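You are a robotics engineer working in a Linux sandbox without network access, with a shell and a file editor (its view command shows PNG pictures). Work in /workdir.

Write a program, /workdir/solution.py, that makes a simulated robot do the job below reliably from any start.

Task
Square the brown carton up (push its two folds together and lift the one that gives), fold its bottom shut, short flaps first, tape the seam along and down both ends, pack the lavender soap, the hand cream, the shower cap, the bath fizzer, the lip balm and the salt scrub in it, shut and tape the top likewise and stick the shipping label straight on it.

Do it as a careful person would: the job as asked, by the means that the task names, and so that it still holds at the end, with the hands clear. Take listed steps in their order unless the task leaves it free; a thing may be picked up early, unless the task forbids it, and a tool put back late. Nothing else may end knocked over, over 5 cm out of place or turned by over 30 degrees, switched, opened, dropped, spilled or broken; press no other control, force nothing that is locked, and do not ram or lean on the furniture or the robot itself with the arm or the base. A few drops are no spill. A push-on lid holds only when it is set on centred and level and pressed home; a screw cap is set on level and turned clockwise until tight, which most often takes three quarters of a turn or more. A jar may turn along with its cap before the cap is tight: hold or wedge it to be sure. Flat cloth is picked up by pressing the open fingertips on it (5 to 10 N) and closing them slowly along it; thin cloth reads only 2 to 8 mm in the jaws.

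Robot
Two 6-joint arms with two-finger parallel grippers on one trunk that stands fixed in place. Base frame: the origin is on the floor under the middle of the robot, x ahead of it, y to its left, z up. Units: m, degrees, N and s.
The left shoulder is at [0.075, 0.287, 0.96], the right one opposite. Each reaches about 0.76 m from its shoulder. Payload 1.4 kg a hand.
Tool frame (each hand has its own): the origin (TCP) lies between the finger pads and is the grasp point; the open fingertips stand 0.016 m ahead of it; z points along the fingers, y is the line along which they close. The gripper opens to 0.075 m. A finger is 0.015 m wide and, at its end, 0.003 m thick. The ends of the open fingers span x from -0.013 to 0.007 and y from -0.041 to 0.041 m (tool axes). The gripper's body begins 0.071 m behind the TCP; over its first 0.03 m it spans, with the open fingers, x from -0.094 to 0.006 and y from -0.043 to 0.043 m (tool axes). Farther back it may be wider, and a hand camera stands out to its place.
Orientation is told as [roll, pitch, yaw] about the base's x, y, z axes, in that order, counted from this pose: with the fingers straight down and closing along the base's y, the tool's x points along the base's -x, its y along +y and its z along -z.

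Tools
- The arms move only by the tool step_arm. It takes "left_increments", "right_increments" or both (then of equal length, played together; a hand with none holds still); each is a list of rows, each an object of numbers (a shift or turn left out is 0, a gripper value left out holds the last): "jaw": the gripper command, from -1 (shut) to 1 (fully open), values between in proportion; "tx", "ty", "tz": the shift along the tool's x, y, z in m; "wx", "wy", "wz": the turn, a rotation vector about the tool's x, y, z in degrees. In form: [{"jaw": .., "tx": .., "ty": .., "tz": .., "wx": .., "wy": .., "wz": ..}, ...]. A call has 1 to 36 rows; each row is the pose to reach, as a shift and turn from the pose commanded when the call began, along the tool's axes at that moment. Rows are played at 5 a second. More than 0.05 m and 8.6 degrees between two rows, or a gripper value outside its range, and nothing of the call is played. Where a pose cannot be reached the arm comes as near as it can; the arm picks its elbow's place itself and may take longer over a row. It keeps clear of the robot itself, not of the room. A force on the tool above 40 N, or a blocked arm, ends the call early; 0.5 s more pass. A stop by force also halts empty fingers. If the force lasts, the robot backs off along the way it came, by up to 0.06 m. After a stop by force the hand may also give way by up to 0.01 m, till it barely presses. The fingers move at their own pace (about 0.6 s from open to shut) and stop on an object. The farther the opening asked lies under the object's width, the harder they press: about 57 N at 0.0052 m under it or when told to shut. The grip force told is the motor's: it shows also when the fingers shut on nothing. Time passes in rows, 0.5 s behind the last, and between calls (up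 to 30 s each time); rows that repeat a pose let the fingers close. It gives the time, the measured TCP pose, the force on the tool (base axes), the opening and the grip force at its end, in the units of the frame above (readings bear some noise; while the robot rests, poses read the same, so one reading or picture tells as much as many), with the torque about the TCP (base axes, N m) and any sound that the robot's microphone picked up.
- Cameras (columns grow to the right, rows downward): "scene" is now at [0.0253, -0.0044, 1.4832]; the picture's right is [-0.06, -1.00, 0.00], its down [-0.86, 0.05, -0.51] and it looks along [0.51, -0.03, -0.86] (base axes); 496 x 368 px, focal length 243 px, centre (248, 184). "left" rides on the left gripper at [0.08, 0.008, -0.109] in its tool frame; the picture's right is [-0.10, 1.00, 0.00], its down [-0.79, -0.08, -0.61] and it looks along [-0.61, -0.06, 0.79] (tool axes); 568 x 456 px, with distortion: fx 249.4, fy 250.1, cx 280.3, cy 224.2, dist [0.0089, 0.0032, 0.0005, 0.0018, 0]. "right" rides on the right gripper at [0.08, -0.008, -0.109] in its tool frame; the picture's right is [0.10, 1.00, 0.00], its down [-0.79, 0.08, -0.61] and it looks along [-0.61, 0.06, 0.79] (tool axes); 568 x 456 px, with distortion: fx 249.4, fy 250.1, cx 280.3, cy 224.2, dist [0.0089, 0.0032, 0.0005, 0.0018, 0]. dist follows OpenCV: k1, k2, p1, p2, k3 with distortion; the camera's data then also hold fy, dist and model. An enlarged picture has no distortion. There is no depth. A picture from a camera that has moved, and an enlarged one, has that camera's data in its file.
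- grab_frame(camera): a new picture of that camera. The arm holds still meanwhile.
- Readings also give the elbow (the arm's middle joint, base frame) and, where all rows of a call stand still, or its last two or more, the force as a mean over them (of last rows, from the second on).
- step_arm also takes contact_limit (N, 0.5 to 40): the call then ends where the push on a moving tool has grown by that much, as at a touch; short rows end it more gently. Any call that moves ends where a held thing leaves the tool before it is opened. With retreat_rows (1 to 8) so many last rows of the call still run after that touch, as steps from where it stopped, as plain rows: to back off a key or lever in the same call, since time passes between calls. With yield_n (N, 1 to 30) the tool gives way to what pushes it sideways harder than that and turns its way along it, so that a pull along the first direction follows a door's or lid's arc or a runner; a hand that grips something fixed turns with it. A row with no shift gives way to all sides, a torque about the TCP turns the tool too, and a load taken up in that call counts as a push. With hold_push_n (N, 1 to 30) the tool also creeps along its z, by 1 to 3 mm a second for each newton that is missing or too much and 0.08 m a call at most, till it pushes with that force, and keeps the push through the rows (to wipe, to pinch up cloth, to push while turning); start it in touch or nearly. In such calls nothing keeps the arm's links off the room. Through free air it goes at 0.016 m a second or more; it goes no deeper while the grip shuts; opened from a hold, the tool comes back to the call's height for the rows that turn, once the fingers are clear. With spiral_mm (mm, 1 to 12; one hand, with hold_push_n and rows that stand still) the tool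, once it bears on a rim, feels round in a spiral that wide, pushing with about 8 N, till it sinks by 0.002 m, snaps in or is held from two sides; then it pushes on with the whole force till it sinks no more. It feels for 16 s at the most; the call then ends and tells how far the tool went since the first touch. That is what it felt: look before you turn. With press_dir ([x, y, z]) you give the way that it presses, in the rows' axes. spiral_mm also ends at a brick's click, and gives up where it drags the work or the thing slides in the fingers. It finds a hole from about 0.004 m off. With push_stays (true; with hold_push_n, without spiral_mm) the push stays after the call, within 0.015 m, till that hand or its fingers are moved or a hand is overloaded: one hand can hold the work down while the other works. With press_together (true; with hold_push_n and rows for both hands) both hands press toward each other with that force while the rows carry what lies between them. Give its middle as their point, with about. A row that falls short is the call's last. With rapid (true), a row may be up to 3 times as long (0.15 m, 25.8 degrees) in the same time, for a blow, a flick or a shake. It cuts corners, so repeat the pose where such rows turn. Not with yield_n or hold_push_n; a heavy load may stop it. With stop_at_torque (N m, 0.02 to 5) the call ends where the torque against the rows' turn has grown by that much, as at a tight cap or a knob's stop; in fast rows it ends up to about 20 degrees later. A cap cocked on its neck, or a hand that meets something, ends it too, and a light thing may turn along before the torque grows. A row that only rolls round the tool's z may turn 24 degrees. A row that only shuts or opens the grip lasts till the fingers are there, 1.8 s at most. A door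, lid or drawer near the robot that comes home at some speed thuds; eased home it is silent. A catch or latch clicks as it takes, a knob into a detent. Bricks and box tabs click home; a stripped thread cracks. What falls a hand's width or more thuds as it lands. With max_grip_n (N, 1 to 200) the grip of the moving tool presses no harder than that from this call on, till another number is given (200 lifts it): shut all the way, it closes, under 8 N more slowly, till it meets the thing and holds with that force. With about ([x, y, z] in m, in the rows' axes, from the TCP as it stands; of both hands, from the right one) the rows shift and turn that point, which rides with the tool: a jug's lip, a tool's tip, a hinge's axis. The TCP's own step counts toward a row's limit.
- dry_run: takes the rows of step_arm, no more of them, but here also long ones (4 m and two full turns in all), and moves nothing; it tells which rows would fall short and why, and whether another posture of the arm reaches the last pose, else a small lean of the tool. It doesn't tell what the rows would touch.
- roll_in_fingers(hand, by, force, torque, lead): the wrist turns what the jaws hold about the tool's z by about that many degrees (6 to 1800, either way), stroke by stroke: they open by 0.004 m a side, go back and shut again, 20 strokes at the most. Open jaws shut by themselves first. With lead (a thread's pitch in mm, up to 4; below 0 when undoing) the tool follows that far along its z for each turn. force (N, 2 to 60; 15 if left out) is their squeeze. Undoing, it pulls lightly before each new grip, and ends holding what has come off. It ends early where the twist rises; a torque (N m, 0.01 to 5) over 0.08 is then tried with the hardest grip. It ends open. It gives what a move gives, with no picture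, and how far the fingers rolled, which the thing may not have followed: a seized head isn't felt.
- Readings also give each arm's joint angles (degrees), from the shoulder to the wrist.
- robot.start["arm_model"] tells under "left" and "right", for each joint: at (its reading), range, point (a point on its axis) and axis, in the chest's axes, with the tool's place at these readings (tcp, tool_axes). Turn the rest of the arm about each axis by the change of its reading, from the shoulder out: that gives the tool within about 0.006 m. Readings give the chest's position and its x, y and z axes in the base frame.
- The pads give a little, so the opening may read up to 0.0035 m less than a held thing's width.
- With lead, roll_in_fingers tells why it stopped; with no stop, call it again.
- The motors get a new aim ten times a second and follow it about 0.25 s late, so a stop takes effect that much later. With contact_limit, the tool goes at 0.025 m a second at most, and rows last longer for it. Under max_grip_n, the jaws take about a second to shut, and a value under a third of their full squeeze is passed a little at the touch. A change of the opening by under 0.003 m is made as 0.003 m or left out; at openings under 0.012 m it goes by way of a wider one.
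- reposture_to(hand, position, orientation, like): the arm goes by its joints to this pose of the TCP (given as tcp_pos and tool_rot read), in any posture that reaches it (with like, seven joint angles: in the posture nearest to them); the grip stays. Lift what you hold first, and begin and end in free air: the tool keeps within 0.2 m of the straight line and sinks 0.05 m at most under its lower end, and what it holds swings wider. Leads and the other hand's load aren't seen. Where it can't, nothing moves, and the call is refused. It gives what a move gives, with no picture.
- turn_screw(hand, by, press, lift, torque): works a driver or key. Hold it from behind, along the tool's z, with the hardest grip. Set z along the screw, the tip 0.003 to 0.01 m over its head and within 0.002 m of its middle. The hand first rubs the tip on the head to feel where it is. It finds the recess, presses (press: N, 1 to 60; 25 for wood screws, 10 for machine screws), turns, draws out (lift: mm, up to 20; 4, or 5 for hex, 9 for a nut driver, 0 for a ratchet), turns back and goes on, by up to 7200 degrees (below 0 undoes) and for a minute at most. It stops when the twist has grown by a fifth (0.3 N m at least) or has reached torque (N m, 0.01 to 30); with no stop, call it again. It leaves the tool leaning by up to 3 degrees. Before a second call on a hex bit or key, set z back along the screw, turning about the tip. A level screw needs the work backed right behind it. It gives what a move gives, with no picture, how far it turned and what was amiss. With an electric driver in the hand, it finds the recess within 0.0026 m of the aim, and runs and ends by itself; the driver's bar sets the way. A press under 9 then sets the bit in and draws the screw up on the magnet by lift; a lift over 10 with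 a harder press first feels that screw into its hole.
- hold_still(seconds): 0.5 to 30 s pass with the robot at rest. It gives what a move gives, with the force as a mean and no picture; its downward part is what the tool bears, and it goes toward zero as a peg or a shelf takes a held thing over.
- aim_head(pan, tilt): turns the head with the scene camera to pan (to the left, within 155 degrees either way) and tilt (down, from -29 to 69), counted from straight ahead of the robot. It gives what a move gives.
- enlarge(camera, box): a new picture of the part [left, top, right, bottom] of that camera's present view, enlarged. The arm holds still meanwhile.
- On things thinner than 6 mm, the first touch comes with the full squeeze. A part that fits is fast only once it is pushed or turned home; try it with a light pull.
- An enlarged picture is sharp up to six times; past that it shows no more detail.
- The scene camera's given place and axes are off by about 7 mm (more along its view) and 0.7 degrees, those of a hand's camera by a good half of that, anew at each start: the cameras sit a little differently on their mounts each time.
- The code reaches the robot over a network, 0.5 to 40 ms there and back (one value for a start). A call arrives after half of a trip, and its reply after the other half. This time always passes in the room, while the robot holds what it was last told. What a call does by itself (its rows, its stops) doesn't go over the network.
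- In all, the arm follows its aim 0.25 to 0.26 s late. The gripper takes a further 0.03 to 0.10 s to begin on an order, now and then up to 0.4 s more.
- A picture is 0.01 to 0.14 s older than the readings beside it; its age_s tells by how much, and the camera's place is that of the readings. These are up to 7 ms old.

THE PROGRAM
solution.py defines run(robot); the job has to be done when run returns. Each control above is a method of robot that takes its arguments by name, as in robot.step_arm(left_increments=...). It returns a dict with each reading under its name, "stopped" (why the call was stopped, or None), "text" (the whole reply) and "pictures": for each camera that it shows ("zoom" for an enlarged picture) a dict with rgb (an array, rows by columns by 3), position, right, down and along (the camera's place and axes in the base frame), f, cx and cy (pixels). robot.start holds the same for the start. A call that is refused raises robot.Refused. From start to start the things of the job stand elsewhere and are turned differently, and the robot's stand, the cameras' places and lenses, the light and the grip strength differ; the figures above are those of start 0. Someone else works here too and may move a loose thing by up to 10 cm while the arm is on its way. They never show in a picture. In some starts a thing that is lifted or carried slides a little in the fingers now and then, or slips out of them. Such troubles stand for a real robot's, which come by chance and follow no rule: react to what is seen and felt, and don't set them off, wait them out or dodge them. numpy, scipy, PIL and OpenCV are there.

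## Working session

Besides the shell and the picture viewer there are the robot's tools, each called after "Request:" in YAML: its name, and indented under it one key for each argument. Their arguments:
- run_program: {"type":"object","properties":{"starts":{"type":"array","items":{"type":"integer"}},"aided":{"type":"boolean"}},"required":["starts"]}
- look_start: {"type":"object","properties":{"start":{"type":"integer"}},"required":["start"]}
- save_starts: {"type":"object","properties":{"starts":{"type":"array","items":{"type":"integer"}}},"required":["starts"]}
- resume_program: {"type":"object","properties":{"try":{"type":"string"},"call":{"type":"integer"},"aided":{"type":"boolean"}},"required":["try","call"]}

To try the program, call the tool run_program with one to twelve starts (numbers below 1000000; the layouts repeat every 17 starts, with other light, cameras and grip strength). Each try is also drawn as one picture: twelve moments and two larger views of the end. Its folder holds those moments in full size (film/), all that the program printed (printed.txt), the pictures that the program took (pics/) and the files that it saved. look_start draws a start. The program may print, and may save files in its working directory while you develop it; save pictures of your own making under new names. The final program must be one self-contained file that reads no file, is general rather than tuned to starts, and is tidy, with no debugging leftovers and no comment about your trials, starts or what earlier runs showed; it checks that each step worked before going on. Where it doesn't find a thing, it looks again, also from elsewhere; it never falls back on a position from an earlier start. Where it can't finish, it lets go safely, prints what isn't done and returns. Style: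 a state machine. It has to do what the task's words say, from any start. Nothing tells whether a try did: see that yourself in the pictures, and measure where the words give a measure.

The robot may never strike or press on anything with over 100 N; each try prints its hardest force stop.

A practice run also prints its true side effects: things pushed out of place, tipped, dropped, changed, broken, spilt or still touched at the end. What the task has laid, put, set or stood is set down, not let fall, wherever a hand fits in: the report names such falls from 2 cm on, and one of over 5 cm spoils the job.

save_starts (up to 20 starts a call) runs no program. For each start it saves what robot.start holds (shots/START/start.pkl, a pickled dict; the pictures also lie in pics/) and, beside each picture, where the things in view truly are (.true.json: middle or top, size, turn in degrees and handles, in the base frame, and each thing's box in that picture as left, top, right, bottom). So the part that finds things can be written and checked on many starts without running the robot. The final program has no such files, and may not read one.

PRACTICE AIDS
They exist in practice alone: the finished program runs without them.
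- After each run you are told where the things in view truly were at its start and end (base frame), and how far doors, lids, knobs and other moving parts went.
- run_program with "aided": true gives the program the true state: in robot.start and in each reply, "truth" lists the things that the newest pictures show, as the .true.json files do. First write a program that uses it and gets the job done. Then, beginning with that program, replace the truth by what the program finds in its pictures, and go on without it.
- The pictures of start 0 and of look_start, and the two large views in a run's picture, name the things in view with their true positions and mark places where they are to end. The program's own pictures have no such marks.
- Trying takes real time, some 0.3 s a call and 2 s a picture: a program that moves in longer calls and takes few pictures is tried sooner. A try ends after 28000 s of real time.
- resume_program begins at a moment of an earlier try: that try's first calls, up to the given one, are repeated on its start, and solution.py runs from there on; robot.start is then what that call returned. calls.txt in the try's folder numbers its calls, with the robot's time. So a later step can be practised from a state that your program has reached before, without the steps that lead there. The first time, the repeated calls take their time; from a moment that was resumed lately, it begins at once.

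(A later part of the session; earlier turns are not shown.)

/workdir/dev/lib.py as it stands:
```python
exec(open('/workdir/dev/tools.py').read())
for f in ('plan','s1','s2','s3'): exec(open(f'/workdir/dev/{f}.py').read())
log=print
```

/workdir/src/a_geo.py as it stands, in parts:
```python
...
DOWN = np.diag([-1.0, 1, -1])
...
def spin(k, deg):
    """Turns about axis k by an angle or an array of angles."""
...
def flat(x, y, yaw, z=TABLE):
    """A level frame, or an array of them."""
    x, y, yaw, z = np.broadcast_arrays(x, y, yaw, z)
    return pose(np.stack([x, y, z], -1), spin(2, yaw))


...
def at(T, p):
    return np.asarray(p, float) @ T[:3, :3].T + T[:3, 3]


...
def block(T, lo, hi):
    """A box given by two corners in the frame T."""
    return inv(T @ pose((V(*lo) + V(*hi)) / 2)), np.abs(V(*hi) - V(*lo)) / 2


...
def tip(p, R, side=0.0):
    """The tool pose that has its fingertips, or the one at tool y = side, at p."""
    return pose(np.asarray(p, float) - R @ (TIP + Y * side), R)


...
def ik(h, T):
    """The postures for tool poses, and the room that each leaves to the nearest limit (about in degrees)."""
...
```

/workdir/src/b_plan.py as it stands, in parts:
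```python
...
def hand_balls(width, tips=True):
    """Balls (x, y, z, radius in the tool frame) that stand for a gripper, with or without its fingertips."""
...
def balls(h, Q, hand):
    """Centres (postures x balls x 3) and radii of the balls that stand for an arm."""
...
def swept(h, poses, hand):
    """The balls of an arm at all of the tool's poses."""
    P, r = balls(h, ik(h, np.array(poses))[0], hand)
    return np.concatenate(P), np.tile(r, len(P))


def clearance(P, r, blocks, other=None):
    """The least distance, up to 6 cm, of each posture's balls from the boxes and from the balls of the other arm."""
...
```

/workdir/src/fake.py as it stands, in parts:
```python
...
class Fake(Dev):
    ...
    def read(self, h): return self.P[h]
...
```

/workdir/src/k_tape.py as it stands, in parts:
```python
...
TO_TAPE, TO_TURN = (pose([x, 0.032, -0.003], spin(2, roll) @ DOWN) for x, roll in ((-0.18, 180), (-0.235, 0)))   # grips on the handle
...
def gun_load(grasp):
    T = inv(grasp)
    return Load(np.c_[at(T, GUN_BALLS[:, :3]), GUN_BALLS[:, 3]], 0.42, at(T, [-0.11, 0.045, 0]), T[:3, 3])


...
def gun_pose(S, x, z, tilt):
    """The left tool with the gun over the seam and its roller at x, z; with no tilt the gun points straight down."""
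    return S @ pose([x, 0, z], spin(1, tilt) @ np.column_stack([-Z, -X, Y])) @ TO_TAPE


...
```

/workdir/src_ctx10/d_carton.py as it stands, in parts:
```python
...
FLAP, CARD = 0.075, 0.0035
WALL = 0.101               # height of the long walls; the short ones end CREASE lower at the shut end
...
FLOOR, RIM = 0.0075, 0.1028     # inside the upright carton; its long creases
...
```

```bash
cd /workdir; ls runs | tail -20
```

```text
066_start11
067_start11
068_start11
069_start11
070_start0
070_start11
070_start3
070_start4
071_start11
071_start2
071_start4
071_start7
072_start1
072_start11
072_start8
072_start9
073_start1
073_start11
073_start8
073_start9
```

```bash
cd /workdir; grep -n "def sync" -A8 dev/base.py | head -30; ls runs/073_start11; grep -n "CONTACT" -B3 -A3 runs/073_start11/log.txt | cut -c1-220 | head -60; sed -n 150,160p runs/073_start11/calls.txt | cut -c1-400
```

```text
157:    def sync(self, h):
158-        T = self.cmd[h]
159-        r = self.call('reposture_to', hand=h, position=T[:3, 3].tolist(), orientation=to_rpy(T[:3, :3]).tolist(), like=list(self.last[h + '_joint angles']))
160-    def grip(self, h, width, n=4, **kw):
161-        return self.play({h: [self.cmd[h]] * n}, {h: np.clip(width / 0.0375 - 1, -1, 1)}, **kw)
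162-    def look(self, cam='scene'): return self.call('grab_frame', camera=cam)['pictures'][cam]
163-    def zoom(self, cam, pic, p, times):
164-        u, v = proj(pic, p); H, W = pic['rgb'].shape[:2]; a, b = W / times / 2, H / times / 2
165-        u = np.clip(u, a, W - a); v = np.clip(v, b, H - b)
cal.pkl
calls.txt
film
film.png
fits.pkl
log.txt
pics
printed.txt
solution.py
states.pkl
42-   choose push_folds right 3 room 17 clear 25 apart 60
43-      [85] see carton: 395 90 7 1 1 -7 -0 2 r0.56 n398 | true 395 90 7 2 0 nan nan nan
44-      [86] see carton: 395 90 7 1 0 -8 -1 1 r0.55 n808 | true 395 90 7 2 0 nan nan nan
45:   call 89 | stopped in row 4 (left hand): CONTACT
46-[89] table l [ -1 123   3] e[-1 -1  0] 1d F[-2 -1 -1] w0
47:   call 90 | stopped in row 6 (right hand): CONTACT
48-[90] table r [   0 -285    2] e[-1  1 -1] 0d F[ 0 -1 -2] w0
49-[95] in l [ -1 104   4] e[-1  0  0] 0d F[ 0 -1  1] w0 | r [   0 -266    5] e[ 0  0 -1] 0d F[ 4  2 -2] w0
50-[96] 2 l [  1 110   0] e[ 0  4 -4] 2d F[  2 -19  -2] w0 | r [   2 -270    5] e[ 1 -3 -1] 2d F[ 0 21  0] w0
--
78-      [138] see carton: 394 99 7 79 5 -12 -1 -3 r0.72 n282 | true 395 95 7 80 0 0 0 0
79-[143] pinched r [312  39 932] e[11  1 12] 4d F[ 0  1 -2] w4
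80-      [144] snap 407 104 4 74 0 -31 0 0
81:   call 148 | stopped in row 4 (right hand): CONTACT
82-[148] stood r [420 -52 984] e[ 7  4 -3] 2d F[3 2 0] w2
83-      [149] snap 421 33 32 69 0 0 0 -2
84-   choose off_flap right 5 room 21 clear 60 apart 60
150 184.4 s step_arm
151 185.5 s step_arm
152 186.3 s step_arm
153 188.6 s step_arm
154 188.6 s enlarge
155 191.8 s step_arm
156 191.8 s grab_frame
157 193.5 s step_arm
158 194.7 s step_arm
159 195.4 s step_arm
160 196.1 s step_arm
```

```bash
cd /workdir; sed -n '/== tape/,$p' runs/073_start9/log.txt | cut -c1-220
```

```text
== tape call 291 t 386 cpu 71
   choose shut_long right 28 room 33 clear 21 apart 17
   trace left 0.0 41/37 41/34 42/31 42/28 42/24 42/20 41/15
[295] shut l [-49  21 184] e[1 0 2] 0d F[-1  0 -7] w0 | r [-277 -245  245] e[0 0 1] 1d F[-1  0  0] w0
      [296] snap 406 17 34 88 90 90 90 33
[302] shut l [-49  21 184] e[1 0 2] 0d F[ 0  1 -8] w0 | r [ 28   3 187] e[-1  2  1] 1d F[  3   1 -13] w65
      [303] snap 405 17 34 88 90 90 90 90
   choose back_off left 5 room 41 clear 22 apart 33
      [309] see tape gun: 433 363 -55 r0.84 n154 | true 433 361 -55
[312] gun l [-180   32  -20] e[ 0  0 -1] 0d F[ 0  3 -2] w22
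      [316] see carton: 404 16 34 85 35 92 86 90 r0.59 n78 | true 405 18 34 88 90 90 nan 90
      [317] see carton: 372 32 21 82 89 76 90 90 r0.77 n70 | true 405 18 34 88 90 90 nan 90
[320] ('hover', (np.float64(-0.1435), 0.1295, 0)) l [-144   -1  130] e[-1 -1  1] 0d F[-1 -1 -2] w22 | r [ 31  10 187] e[-2  3  1] 1d F[  2   0 -16] w65
   call 321 | heard: rip
[321] [-0.126  0.13   0.   ] l [-124   -2  131] e[ 2 -2  2] 1d F[5 1 2] w22 | r [ 31  10 187] e[-2  3  1] 1d F[  0   0 -15] w65
[322] [-0.126  0.13   0.   ] l [-124   -2  131] e[ 2 -2  1] 1d F[5 3 0] w22 | r [ 31  10 187] e[-2  3  1] 1d F[  0   1 -15] w65
      [323] snap 406 17 34 88 90 90 nan 90
   call 324 | heard: rip
[324] [-0.126  0.145  0.   ] l [-124   -5  148] e[ 0 -5  3] 1d F[ 4 -1  1] w22 | r [ 31  10 187] e[-2  3  1] 1d F[ -1   0 -14] w65
[325] [-0.126  0.158  0.   ] l [-124   -4  162] e[-1 -4  4] 1d F[4 0 3] w22 | r [ 31  10 187] e[-2  3  1] 1d F[  0   0 -15] w65
[326] [-0.126  0.17   0.   ] l [-123   -1  173] e[ 1 -1  3] 1d F[ 4  3 -1] w22 | r [ 31  10 187] e[-2  3  1] 1d F[  1   1 -15] w65
   call 327 | left hand out of reach, approached as far as the arm can: row 4 (row 4: the arm would meet the other arm; short by 0.006 m and 0.0 degrees)
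TROUBLE tape an arm is in the way of the other
[327]  l [310 -55 938] e[0 0 0] 0d F[-1  1  1] w22 | r [424  42 927] e[-3  1  1] 1d F[  0   0 -15] w65
```

```bash
cd /workdir; sed -n '/^def stand_up/,/^def /p' runs/072_start9/solution.py | tail -22; for r in 072_start1 072_start11 072_start8 072_start9 073_start1 073_start11 073_start8 073_start9; do echo $r; grep -A3 -E "pinched|stood" runs/$r/log.txt | grep -E "pinched|stood|snap|see" | cut -c1-150; done
```

```text
    log('   stand', keys[best])  # dev
    g.travel(h, path[0], width=0.056 + 0.015 * (slope > 42))
    g.confirm(carton)
    g.follow({h: path[:2]})
    for width, up in ((0.04, 0.006), (0.025, 0.017), (0, 0.037)):
        g.move({h: shifted(path[1], up * slope / 42 * Z)}, v=0.03, rest=2, width={h: width})
    g.show('pinched', [h]); g.snap(start[:3, 3], 2)  # dev
    if not 0.0015 < g.width(h) < 0.007:
        raise Trouble('the flap is not between the fingers')
    g.load[h] = Load(mass=0.09)
    carton.expect(way, S)
    g.move({h: path[2:-1]}, v=0.11, w=35)
    g.follow({h: shifted(path[-1], 0.012 * Z)}, v=0.05)
    g.move({h: path[-1]}, v=0.04, rest=1)
    g.show('stood', [h]); g.snap(end[:3, 3], 2)  # dev
    g.load[h] = EMPTY
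    release(g, h)


# ------------------------------------------------------- folding the flaps

def short_path(g, h, which, S, skew, other=None):
072_start1
[144] pinched r [322  15 928] e[ 7 -2  9] 4d F[-1  1 -1] w3
      [145] snap 430 63 -8 73 0 -24 -0 0
[148] stood r [450 -59 982] e[ 6  2 13] 3d F[  3   4 -19] w3
      [149] snap 440 25 34 73 0 0 -0 -2
      [154] see carton: 442 25 34 73 -3 1 1 -6 r0.65 n617 (310) (-40) | true 440 25 34 73 0 0 -0 -6
072_start11
[144] pinched r [301  36 932] e[9 1 8] 4d F[-1  0  0] w5
      [145] snap 391 106 5 73 0 -21 -0 0
[148] stood r [417 -56 982] e[ 3  0 13] 2d F[  3   4 -25] w2
      [149] snap 414 29 32 70 0 0 -0 -1
      [154] see carton: 419 30 32 70 2 1 -0 -5 r0.62 n646 (305) (-20) | true 414 29 32 70 0 0 -0 -5
072_start8
[141] pinched r [313  15 930] e[5 6 1] 2d F[-1  0  0] w4
      [142] snap 402 83 11 76 0 -8 0 0
[145] stood r [419 -51 984] e[ 3  8 15] 4d F[  7   4 -34] w2
      [146] snap 400 35 33 76 0 0 0 -7
      [151] see carton: 407 31 34 76 -2 1 0 -1 r0.66 n633 (320) (30) | true 404 28 35 76 0 0 0 -1
072_start9
073_start1
[142] pinched r [330  34 923] e[5 0 7] 3d F[-1  0  0] w3
      [143] snap 434 117 -12 55 0 -27 -0 1
[147] stood r [446 -55 978] e[ 6  3 -6] 2d F[3 3 0] w3
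      [148] snap 440 25 32 75 0 1 -0 3
      [153] see carton: 441 28 32 74 0 1 1 -4 r0.63 n521 (250) (-31) | true 439 28 32 75 nan 1 -0 -4
073_start11
[143] pinched r [312  39 932] e[11  1 12] 4d F[ 0  1 -2] w4
      [144] snap 407 104 4 74 0 -31 0 0
[148] stood r [420 -52 984] e[ 7  4 -3] 2d F[3 2 0] w2
      [149] snap 421 33 32 69 0 0 0 -2
      [154] see carton: 422 37 31 70 -0 0 1 -10 r0.60 n550 (249) (-21) | true 419 35 31 69 0 0 0 -8
073_start8
[141] pinched r [327  37 924] e[8 3 8] 4d F[0 0 1] w3
      [142] snap 407 124 7 66 0 -30 0 0
[146] stood r [417 -50 980] e[ 6  2 -9] 2d F[2 2 0] w3
      [147] snap 422 31 32 68 0 0 0 2
      [152] see carton: 424 34 30 68 0 0 1 -4 r0.65 n544 (270) (-13) | true 421 31 30 68 0 0 0 -4
073_start9
[143] pinched r [255   7 933] e[9 1 4] 3d F[0 1 1] w6
      [144] snap 349 87 1 74 0 -13 -0 1
[148] stood r [399 -70 992] e[5 0 3] 2d F[3 2 0] w2
      [149] snap 402 19 34 76 0 1 -0 2
      [154] see carton: 404 21 34 75 0 2 -1 1 r0.63 n523 (249) (-11) | true 401 19 34 76 0 1 -0 2
```

```bash
cd /workdir/src; cat lib.py fake.py; cat /tmp/ed.py
```

```text
import glob, json
for f in sorted(glob.glob('/workdir/src/[a-z]_*.py')) + ['/workdir/src/dev_rig.py']: exec(open(f).read())
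exec(open('/workdir/dev/tools.py').read().split('\n', 1)[1])
log = print
def as_view(d):
    v = View.__new__(View); v.__dict__.update(d); v.nearest = None; v.tints = {}; return v
def cal(run):
    views, shots, mount = pickle.load(open(f'/workdir/runs/{run}/cal.pkl', 'rb')); return [as_view(v) for v in views], shots, mount
def sheet(ims, cols, scale=1, f='/workdir/pics/m.png'):
    H, W = max(i.shape[0] for i in ims), max(i.shape[1] for i in ims); out = np.zeros((H * -(-len(ims) // cols), W * cols, 3), np.uint8)
    for k, i in enumerate(ims): out[k // cols * H:, k % cols * W:][:i.shape[0], :i.shape[1]] = i
    save(f, cv2.resize(out, None, fx=scale, fy=scale, interpolation=cv2.INTER_AREA))
class FakeG:
    def correct(self, h, shift, zero): SHIFT[h] += shift; ZERO[h] += zero
def recal(run):
    for h in HANDS: SHIFT[h] *= 0; ZERO[h] *= 0
    views, shots, mount = cal(run); e = Eyes.__new__(Eyes); e.g = FakeG(); e.mount = mount; e.whole = as_view(views[0].__dict__); e.solve(views, shots)
    for v, T in zip(views, [e.whole.T] * 4 + [fk(h, q + ZERO[h]) @ e.mount[h] for h, q in shots]): v.T, v.eye = T, T[:3, 3]
    e.views = views; return e
def six(D): return f'{(D[:3,3]*1000).round(1)} {np.degrees(rotvec(D[:3,:3])).round(2)}'
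def gauge(views,T):
    tr=truths(T); items=[]; names=[n for n in ('gun','carton','tray','feeder') if n in tr]
    for v in views:
        for n in names:
            shape,y=tr[n]; k=shape.visible(v,y,[tr[m] for m in names if m!=n]); k[::2]=False
            if k.sum()>20: items.append((v,*[a[0] for a in shape.points(y[None],k)]))
    rng=np.random.default_rng(0); g=np.zeros(6); w=V(*[.006]*3,*[.012]*3); C=pose([.45,.1,.75])
    for blur in np.geomspace(.01,.001,14):
        rows=g+w*rng.normal(size=(250,6)); G=np.array([C@nudge(r)@inv(C) for r in rows]); RT=G[:,:3,:3].transpose(0,2,1)
        tot=sum(v.match(p@RT+G[:,None,:3,3],d@RT,blur).sum(1) for v,p,d in items); b=rows[np.argsort(-tot)[:20]]; g,w=b.mean(0),.7*b.std(0)+.4*w
    return C@nudge(g)@inv(C),six(nudge(g)),(tot.max()/sum(len(p) for _,p,_ in items)).round(2)

def survey(run):
    views, truth, head, mount, zero = pickle.load(open(f'/workdir/runs/{run}/survey.pkl', 'rb')); return [as_view(v) for v in views], truth
def overlay(view, *pairs, scale=2, crop=False):
    im = cv2.resize(view.rgb, None, fx=scale, fy=scale, interpolation=cv2.INTER_CUBIC); allp = []
    for shape, x in pairs:
        seen = shape.visible(view, V(*x)); P, D = shape.points(V(*x)[None], seen)
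        if not seen.any(): continue
        for p, m in zip((view.pixel(P[0]) + .5) * scale - .5, view.match(P, D, 0)[0]):
            cv2.circle(im, tuple((p * 8).round().astype(int)), 9, (0, 255, 0) if m > .3 else (255, 0, 255), -1, cv2.LINE_AA, 3); allp.append(p)
    if crop and allp:
        lo, hi = np.maximum(np.min(allp, 0) - 25, 0).astype(int), (np.max(allp, 0) + 25).astype(int); im = im[lo[1]:hi[1], lo[0]:hi[0]]
    return np.ascontiguousarray(im)
def survey2(run):
    vs, T, hs, G, c = pickle.load(open(f'/workdir/runs/{run}/survey2.pkl', 'rb')); return [as_view(v) for v in vs], T, [as_view(v) for v in hs], G
def best_views(views, shape, x, n):
    return sorted(views, key=lambda v: -shape.visible(v, x).sum() / np.linalg.norm(v.eye - V(*x[:2], TABLE)))[:n]
HEAD11 = nudge(np.r_[V(10.7, -9, 15.7) / 1000, np.radians([-.73, .52, -.14])])
def old_views(run):
    tr = [(n, T) for n, k, T in each(run, 'truth') if k == 'enlarge']; fs = sorted(glob.glob(f'/workdir/runs/{run}/pics/*zoom.png'))[-len(tr):]
    st = {d['n']: d for d in each(run, 'states')} if os.path.exists(f'/workdir/runs/{run}/states.pkl') else {}
    for (n, T), f in zip(tr, fs):
        pic = load(f); arms = np.zeros((0, 3)), np.zeros(0)
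        if n - 1 in st: arms = [np.concatenate(p) for p in zip(*[swept(h, [shifted(st[n - 1]['aim'][h], V(.01, -.002, .004))], hand_balls(.03)) for h in HANDS])]
        yield n, View(pic, given_pose(pic) @ HEAD11, arms), T
def fits(run):
    for n, name, way, x0, x, true, vs in each(run, 'fits'):
        yield n, name, way, x0, x, true, [as_view(dict(T=T, eye=T[:3, 3], f=f, c=c, arms=arms, rgb=cv2.imdecode(png, 1))) for T, f, c, arms, png in vs]
exec(open('/workdir/src/lib.py').read())
LAY = pickle.load(open('/workdir/dev/lay2.pkl', 'rb'))
import re
LINES = {}
for f_ in sorted(glob.glob('/workdir/src/[a-z]_*.py'))[::-1]:
    ls = open(f_).read().split('\n')
    for n_ in re.findall(r'def (\w+)', '\n'.join(ls)): LINES[n_] = lambda n, ls=ls: ls[n - 1].strip()[2:42] if n <= len(ls) else ''
class FakeRobot:
    class Refused(Exception): pass
    start = {'t': 0}
class Fake(Dev):
    snaps = False
    def __init__(self, k, verbose=False):
        self.w = dict.fromkeys(HANDS, .075); self.P = dict(PARK); self.notes = []; self.state = ''; self.k = k; self.t = 0
        Eyes.__init__ = lambda s, g: None; Dev.__init__(self, FakeRobot); self.sent = dict(PARK); self.aim = dict(PARK)
        L = LAY[k]; self.carton.x[:3] = L['carton'][:3]
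        for t, n in ((self.gun, 'gun'), (self.feeder, 'feeder'), (self.tray, 'tray'), (self.leaflet, 'leaflet')): t.x = V(*L[n][:3])
        G = pickle.load(open('/workdir/dev/goods.pkl', 'rb'))[k]
        for t in self.goods: t.x = V(*G[t.name])
        self.things = self.everything() + self.goods; self.edge = V(np.clip(L['leaflet'][0] - .58, .19, .27), at(self.gun.frame, ROLL)[1] + .075)
    def read(self, h): return self.P[h]
    def tcp(self, h): return self.P[h]
    def joints(self, h): return ik(h, self.P[h])[0]
    def command(self, h, T): return T
    def learn(self, *a): pass
    def width(self, h): return self.w[h]
    def force(self, h): return self.push[h]
    def look(self, thing, hand=None): thing.before = []
    def enter(self, job, state):
        self.flush(); self.state = state + ('^' if self.carton.way == UPRIGHT else ''); self.worst = {}; log('==', self.state, brief(self.carton.x))
        if state in self.stop_at: raise SystemExit
    def flush(self):
        if self.state:
            bad = [f'{k} {v[0]:.0f}@{v[1]}' for k, v in self.worst.items() if v[0] < {'room': 3, 'clear': 4, 'apart': 15}[k.split()[1]]]
            if bad: self.notes.append(f'{self.state}: ' + ', '.join(bad))
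    def show(self, *a, **k): pass
    def touch(self, h, way, force=3): self.P[h] = self.aim[h] = self.sent[h] = shifted(self.aim[h], Z * (TABLE - tip_of(self.aim[h])[2]))
    def send(self, rows, width, options):
        f = sys._getframe(1)
        while f.f_code.co_name in ('send', 'move', '<genexpr>', 'follow', 'swing', 'grip', 'settle', 'roll', 'hover', 'press'): f = f.f_back
        where = f'{f.f_code.co_name}:{f.f_back.f_code.co_name}' if f.f_code.co_name == 'travel' else f.f_code.co_name
        for h in width:
            self.w[h] = width[h] or {'pinch': .0035, 'stand_up': .0035, 'take_gun': .018, 'pick': self.goods and self.goods[0].size[1]}.get(where, 0)
        self.t += .5 + .2 * len(next(iter(rows.values())))
        for h, R in rows.items(): self.P[h] = self.sent[h] = self.aim[h] = R[-1][0]
        for h, R in rows.items():
            Q, room = ik(h, np.array([T for T, _ in R])); b = balls(h, Q, np.r_[hand_balls(self.w[h]), self.load[h].balls])
            but = [self.carton] + {'take_gun': [self.gun], 'put_back': [self.gun], 'pick': self.goods[:1] + [self.tray], 'peel_label': [self.feeder]}.get(where, [])
            vals = [('room', room.min(), ''), ('apart', 1000 * clearance(*b, [], self.body(OTHER[h])).min() if len(rows) == 1 else 1000 * clearance(b[0][-1:], b[1], [], self.body(OTHER[h])).min(), '')]
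            vals += [('clear', 1000 * clearance(*b, t.blocks()).min(), '/' + t.name) for t in self.things if t not in but] + [('clear', 1000 * clearance(*b, FIXED[:3]).min(), '/robot')]
            for n, v, tag in vals: self.worst[h[0] + ' ' + n] = min(self.worst.get(h[0] + ' ' + n, (99, '')), (v, where + tag + ' «' + LINES.get(f.f_code.co_name, lambda n: '')(f.f_lineno) + '»'))
        self.last = {'text': 'snap'}; return False
def dry(k, verbose=False, stop=()):
    global log
    log = print if verbose else lambda *a: LOG.append(' '.join(map(str, a))); LOG.clear()
    g = Fake(k); g.stop_at = stop; job = Job(g); job.done |= {'calibrate', 'survey'}; t0 = time.time()
    try: job.run()
    except SystemExit: pass
    g.flush(); places = [l for l in LOG if l.startswith(('== square', '== overbend', '== far_flap', '== pack', 'TROUBLE'))]
    print(f'--- {k} robot {g.t:.0f}s cpu {time.time() - t0:.0f}s', *dict.fromkeys(' '.join(l.split()[1:5]) if l[0] == '=' else l for l in places), sep=' | ')
    for n in dict.fromkeys(g.notes): print('   ', n)
    return g
LOG = []
if __name__ == '__main__':
    for k in sys.argv[1].split(','): dry(int(k), 'v' in sys.argv[2:], sys.argv[2:])
def sub(f,a,b,n=1):
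    f='/workdir/src/'+f; s=open(f).read(); assert s.count(a)>=1,(f,a); open(f,'w').write(s.replace(a,b) if n==0 else s.replace(a,b,n))
def between(f,a,b,new):
    f='/workdir/src/'+f; s=open(f).read(); i=s.index(a); j=s.index(b,i+1) if b else len(s); open(f,'w').write(s[:i]+new+s[j:])
```

```bash
cd /workdir/src; cat > /tmp/t1.py <<'E'
exec(open('/workdir/src/lib.py').read())
for k,(x,y,yaw,rim) in enumerate([(.405,.018,34,WALL+FLAP),(.42,.033,31,WALL+FLAP),(.44,.028,32,WALL+FLAP),(.39,.02,32,RIM)]):
    S=flat(x,y,yaw)
    hand = np.r_[hand_balls(0.02), gun_load(TO_TAPE).balls]
    res=[]
    for xr in (-0.125,-0.088,-0.07):
        keep=swept('left',[gun_pose(S,xr,rim+0.02,0)],hand)
        out=[]
        for hx in (0.055,0.07,0.085):
          for across in range(10,91,10):
            for lean in range(-60,-9,5):
              for side in (-15,0,15,30):
                R=S[:3,:3]@spin(2,across)@spin(1,lean)@spin(0,side)@DOWN
                if side: continue
                w=0.042/abs(R[:,1]@S[:3,1])
                if w>.075: continue
                p=at(S,[hx,-0.021,rim+.008]); T=tip(p+R[:,1]*np.sign(R[:,1]@S[:3,1])*(w+.003)/2,R)
                q,room=ik('right',T); b=balls('right',q,hand_balls(w))
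                out.append((round(clearance(*b,[],keep)[0]*1000),round(room),round(1000*clearance(*balls('right',q,hand_balls(w,False)),[block(S,(-.115,-.08,0),(.115,.08,rim))])[0]),hx,across,lean))
        out=[o for o in out if o[1]>10 and o[2]>8]
        print(k,xr,[max(o for o in out if o[3]==hx) for hx in (0.055,0.07,0.085)])
E
python3 /tmp/t1.py
```

```text
0 -0.125 [(36, 43, 15, 0.055, 50, -60), (34, 43, 15, 0.07, 50, -60), (35, 41, 15, 0.085, 50, -60)]
0 -0.088 [(26, 45, 17, 0.055, 50, -55), (34, 43, 15, 0.07, 50, -60), (38, 41, 15, 0.085, 50, -60)]
0 -0.07 [(14, 39, 19, 0.055, 50, -50), (26, 40, 17, 0.07, 50, -55), (34, 41, 15, 0.085, 50, -60)]
1 -0.125 [(43, 46, 15, 0.055, 50, -60), (42, 42, 15, 0.07, 50, -60), (43, 38, 15, 0.085, 50, -60)]
1 -0.088 [(29, 41, 17, 0.055, 50, -55), (37, 42, 15, 0.07, 50, -60), (41, 38, 15, 0.085, 50, -60)]
1 -0.07 [(14, 35, 19, 0.055, 50, -50), (27, 37, 17, 0.07, 50, -55), (35, 38, 15, 0.085, 50, -60)]
2 -0.125 [(38, 41, 15, 0.055, 50, -60), (36, 36, 15, 0.07, 50, -60), (37, 32, 15, 0.085, 50, -60)]
2 -0.088 [(27, 36, 17, 0.055, 50, -55), (35, 36, 15, 0.07, 50, -60), (39, 32, 15, 0.085, 50, -60)]
2 -0.07 [(14, 30, 19, 0.055, 50, -50), (27, 31, 17, 0.07, 50, -55), (35, 32, 15, 0.085, 50, -60)]
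3 -0.125 [(42, 46, 15, 0.055, 50, -60), (43, 46, 15, 0.07, 50, -60), (42, 46, 15, 0.085, 50, -60)]
3 -0.088 [(29, 49, 17, 0.055, 50, -55), (37, 46, 15, 0.07, 50, -60), (40, 46, 15, 0.085, 50, -60)]
3 -0.07 [(14, 53, 19, 0.055, 50, -50), (27, 49, 17, 0.07, 50, -55), (35, 46, 15, 0.085, 50, -60)]
```

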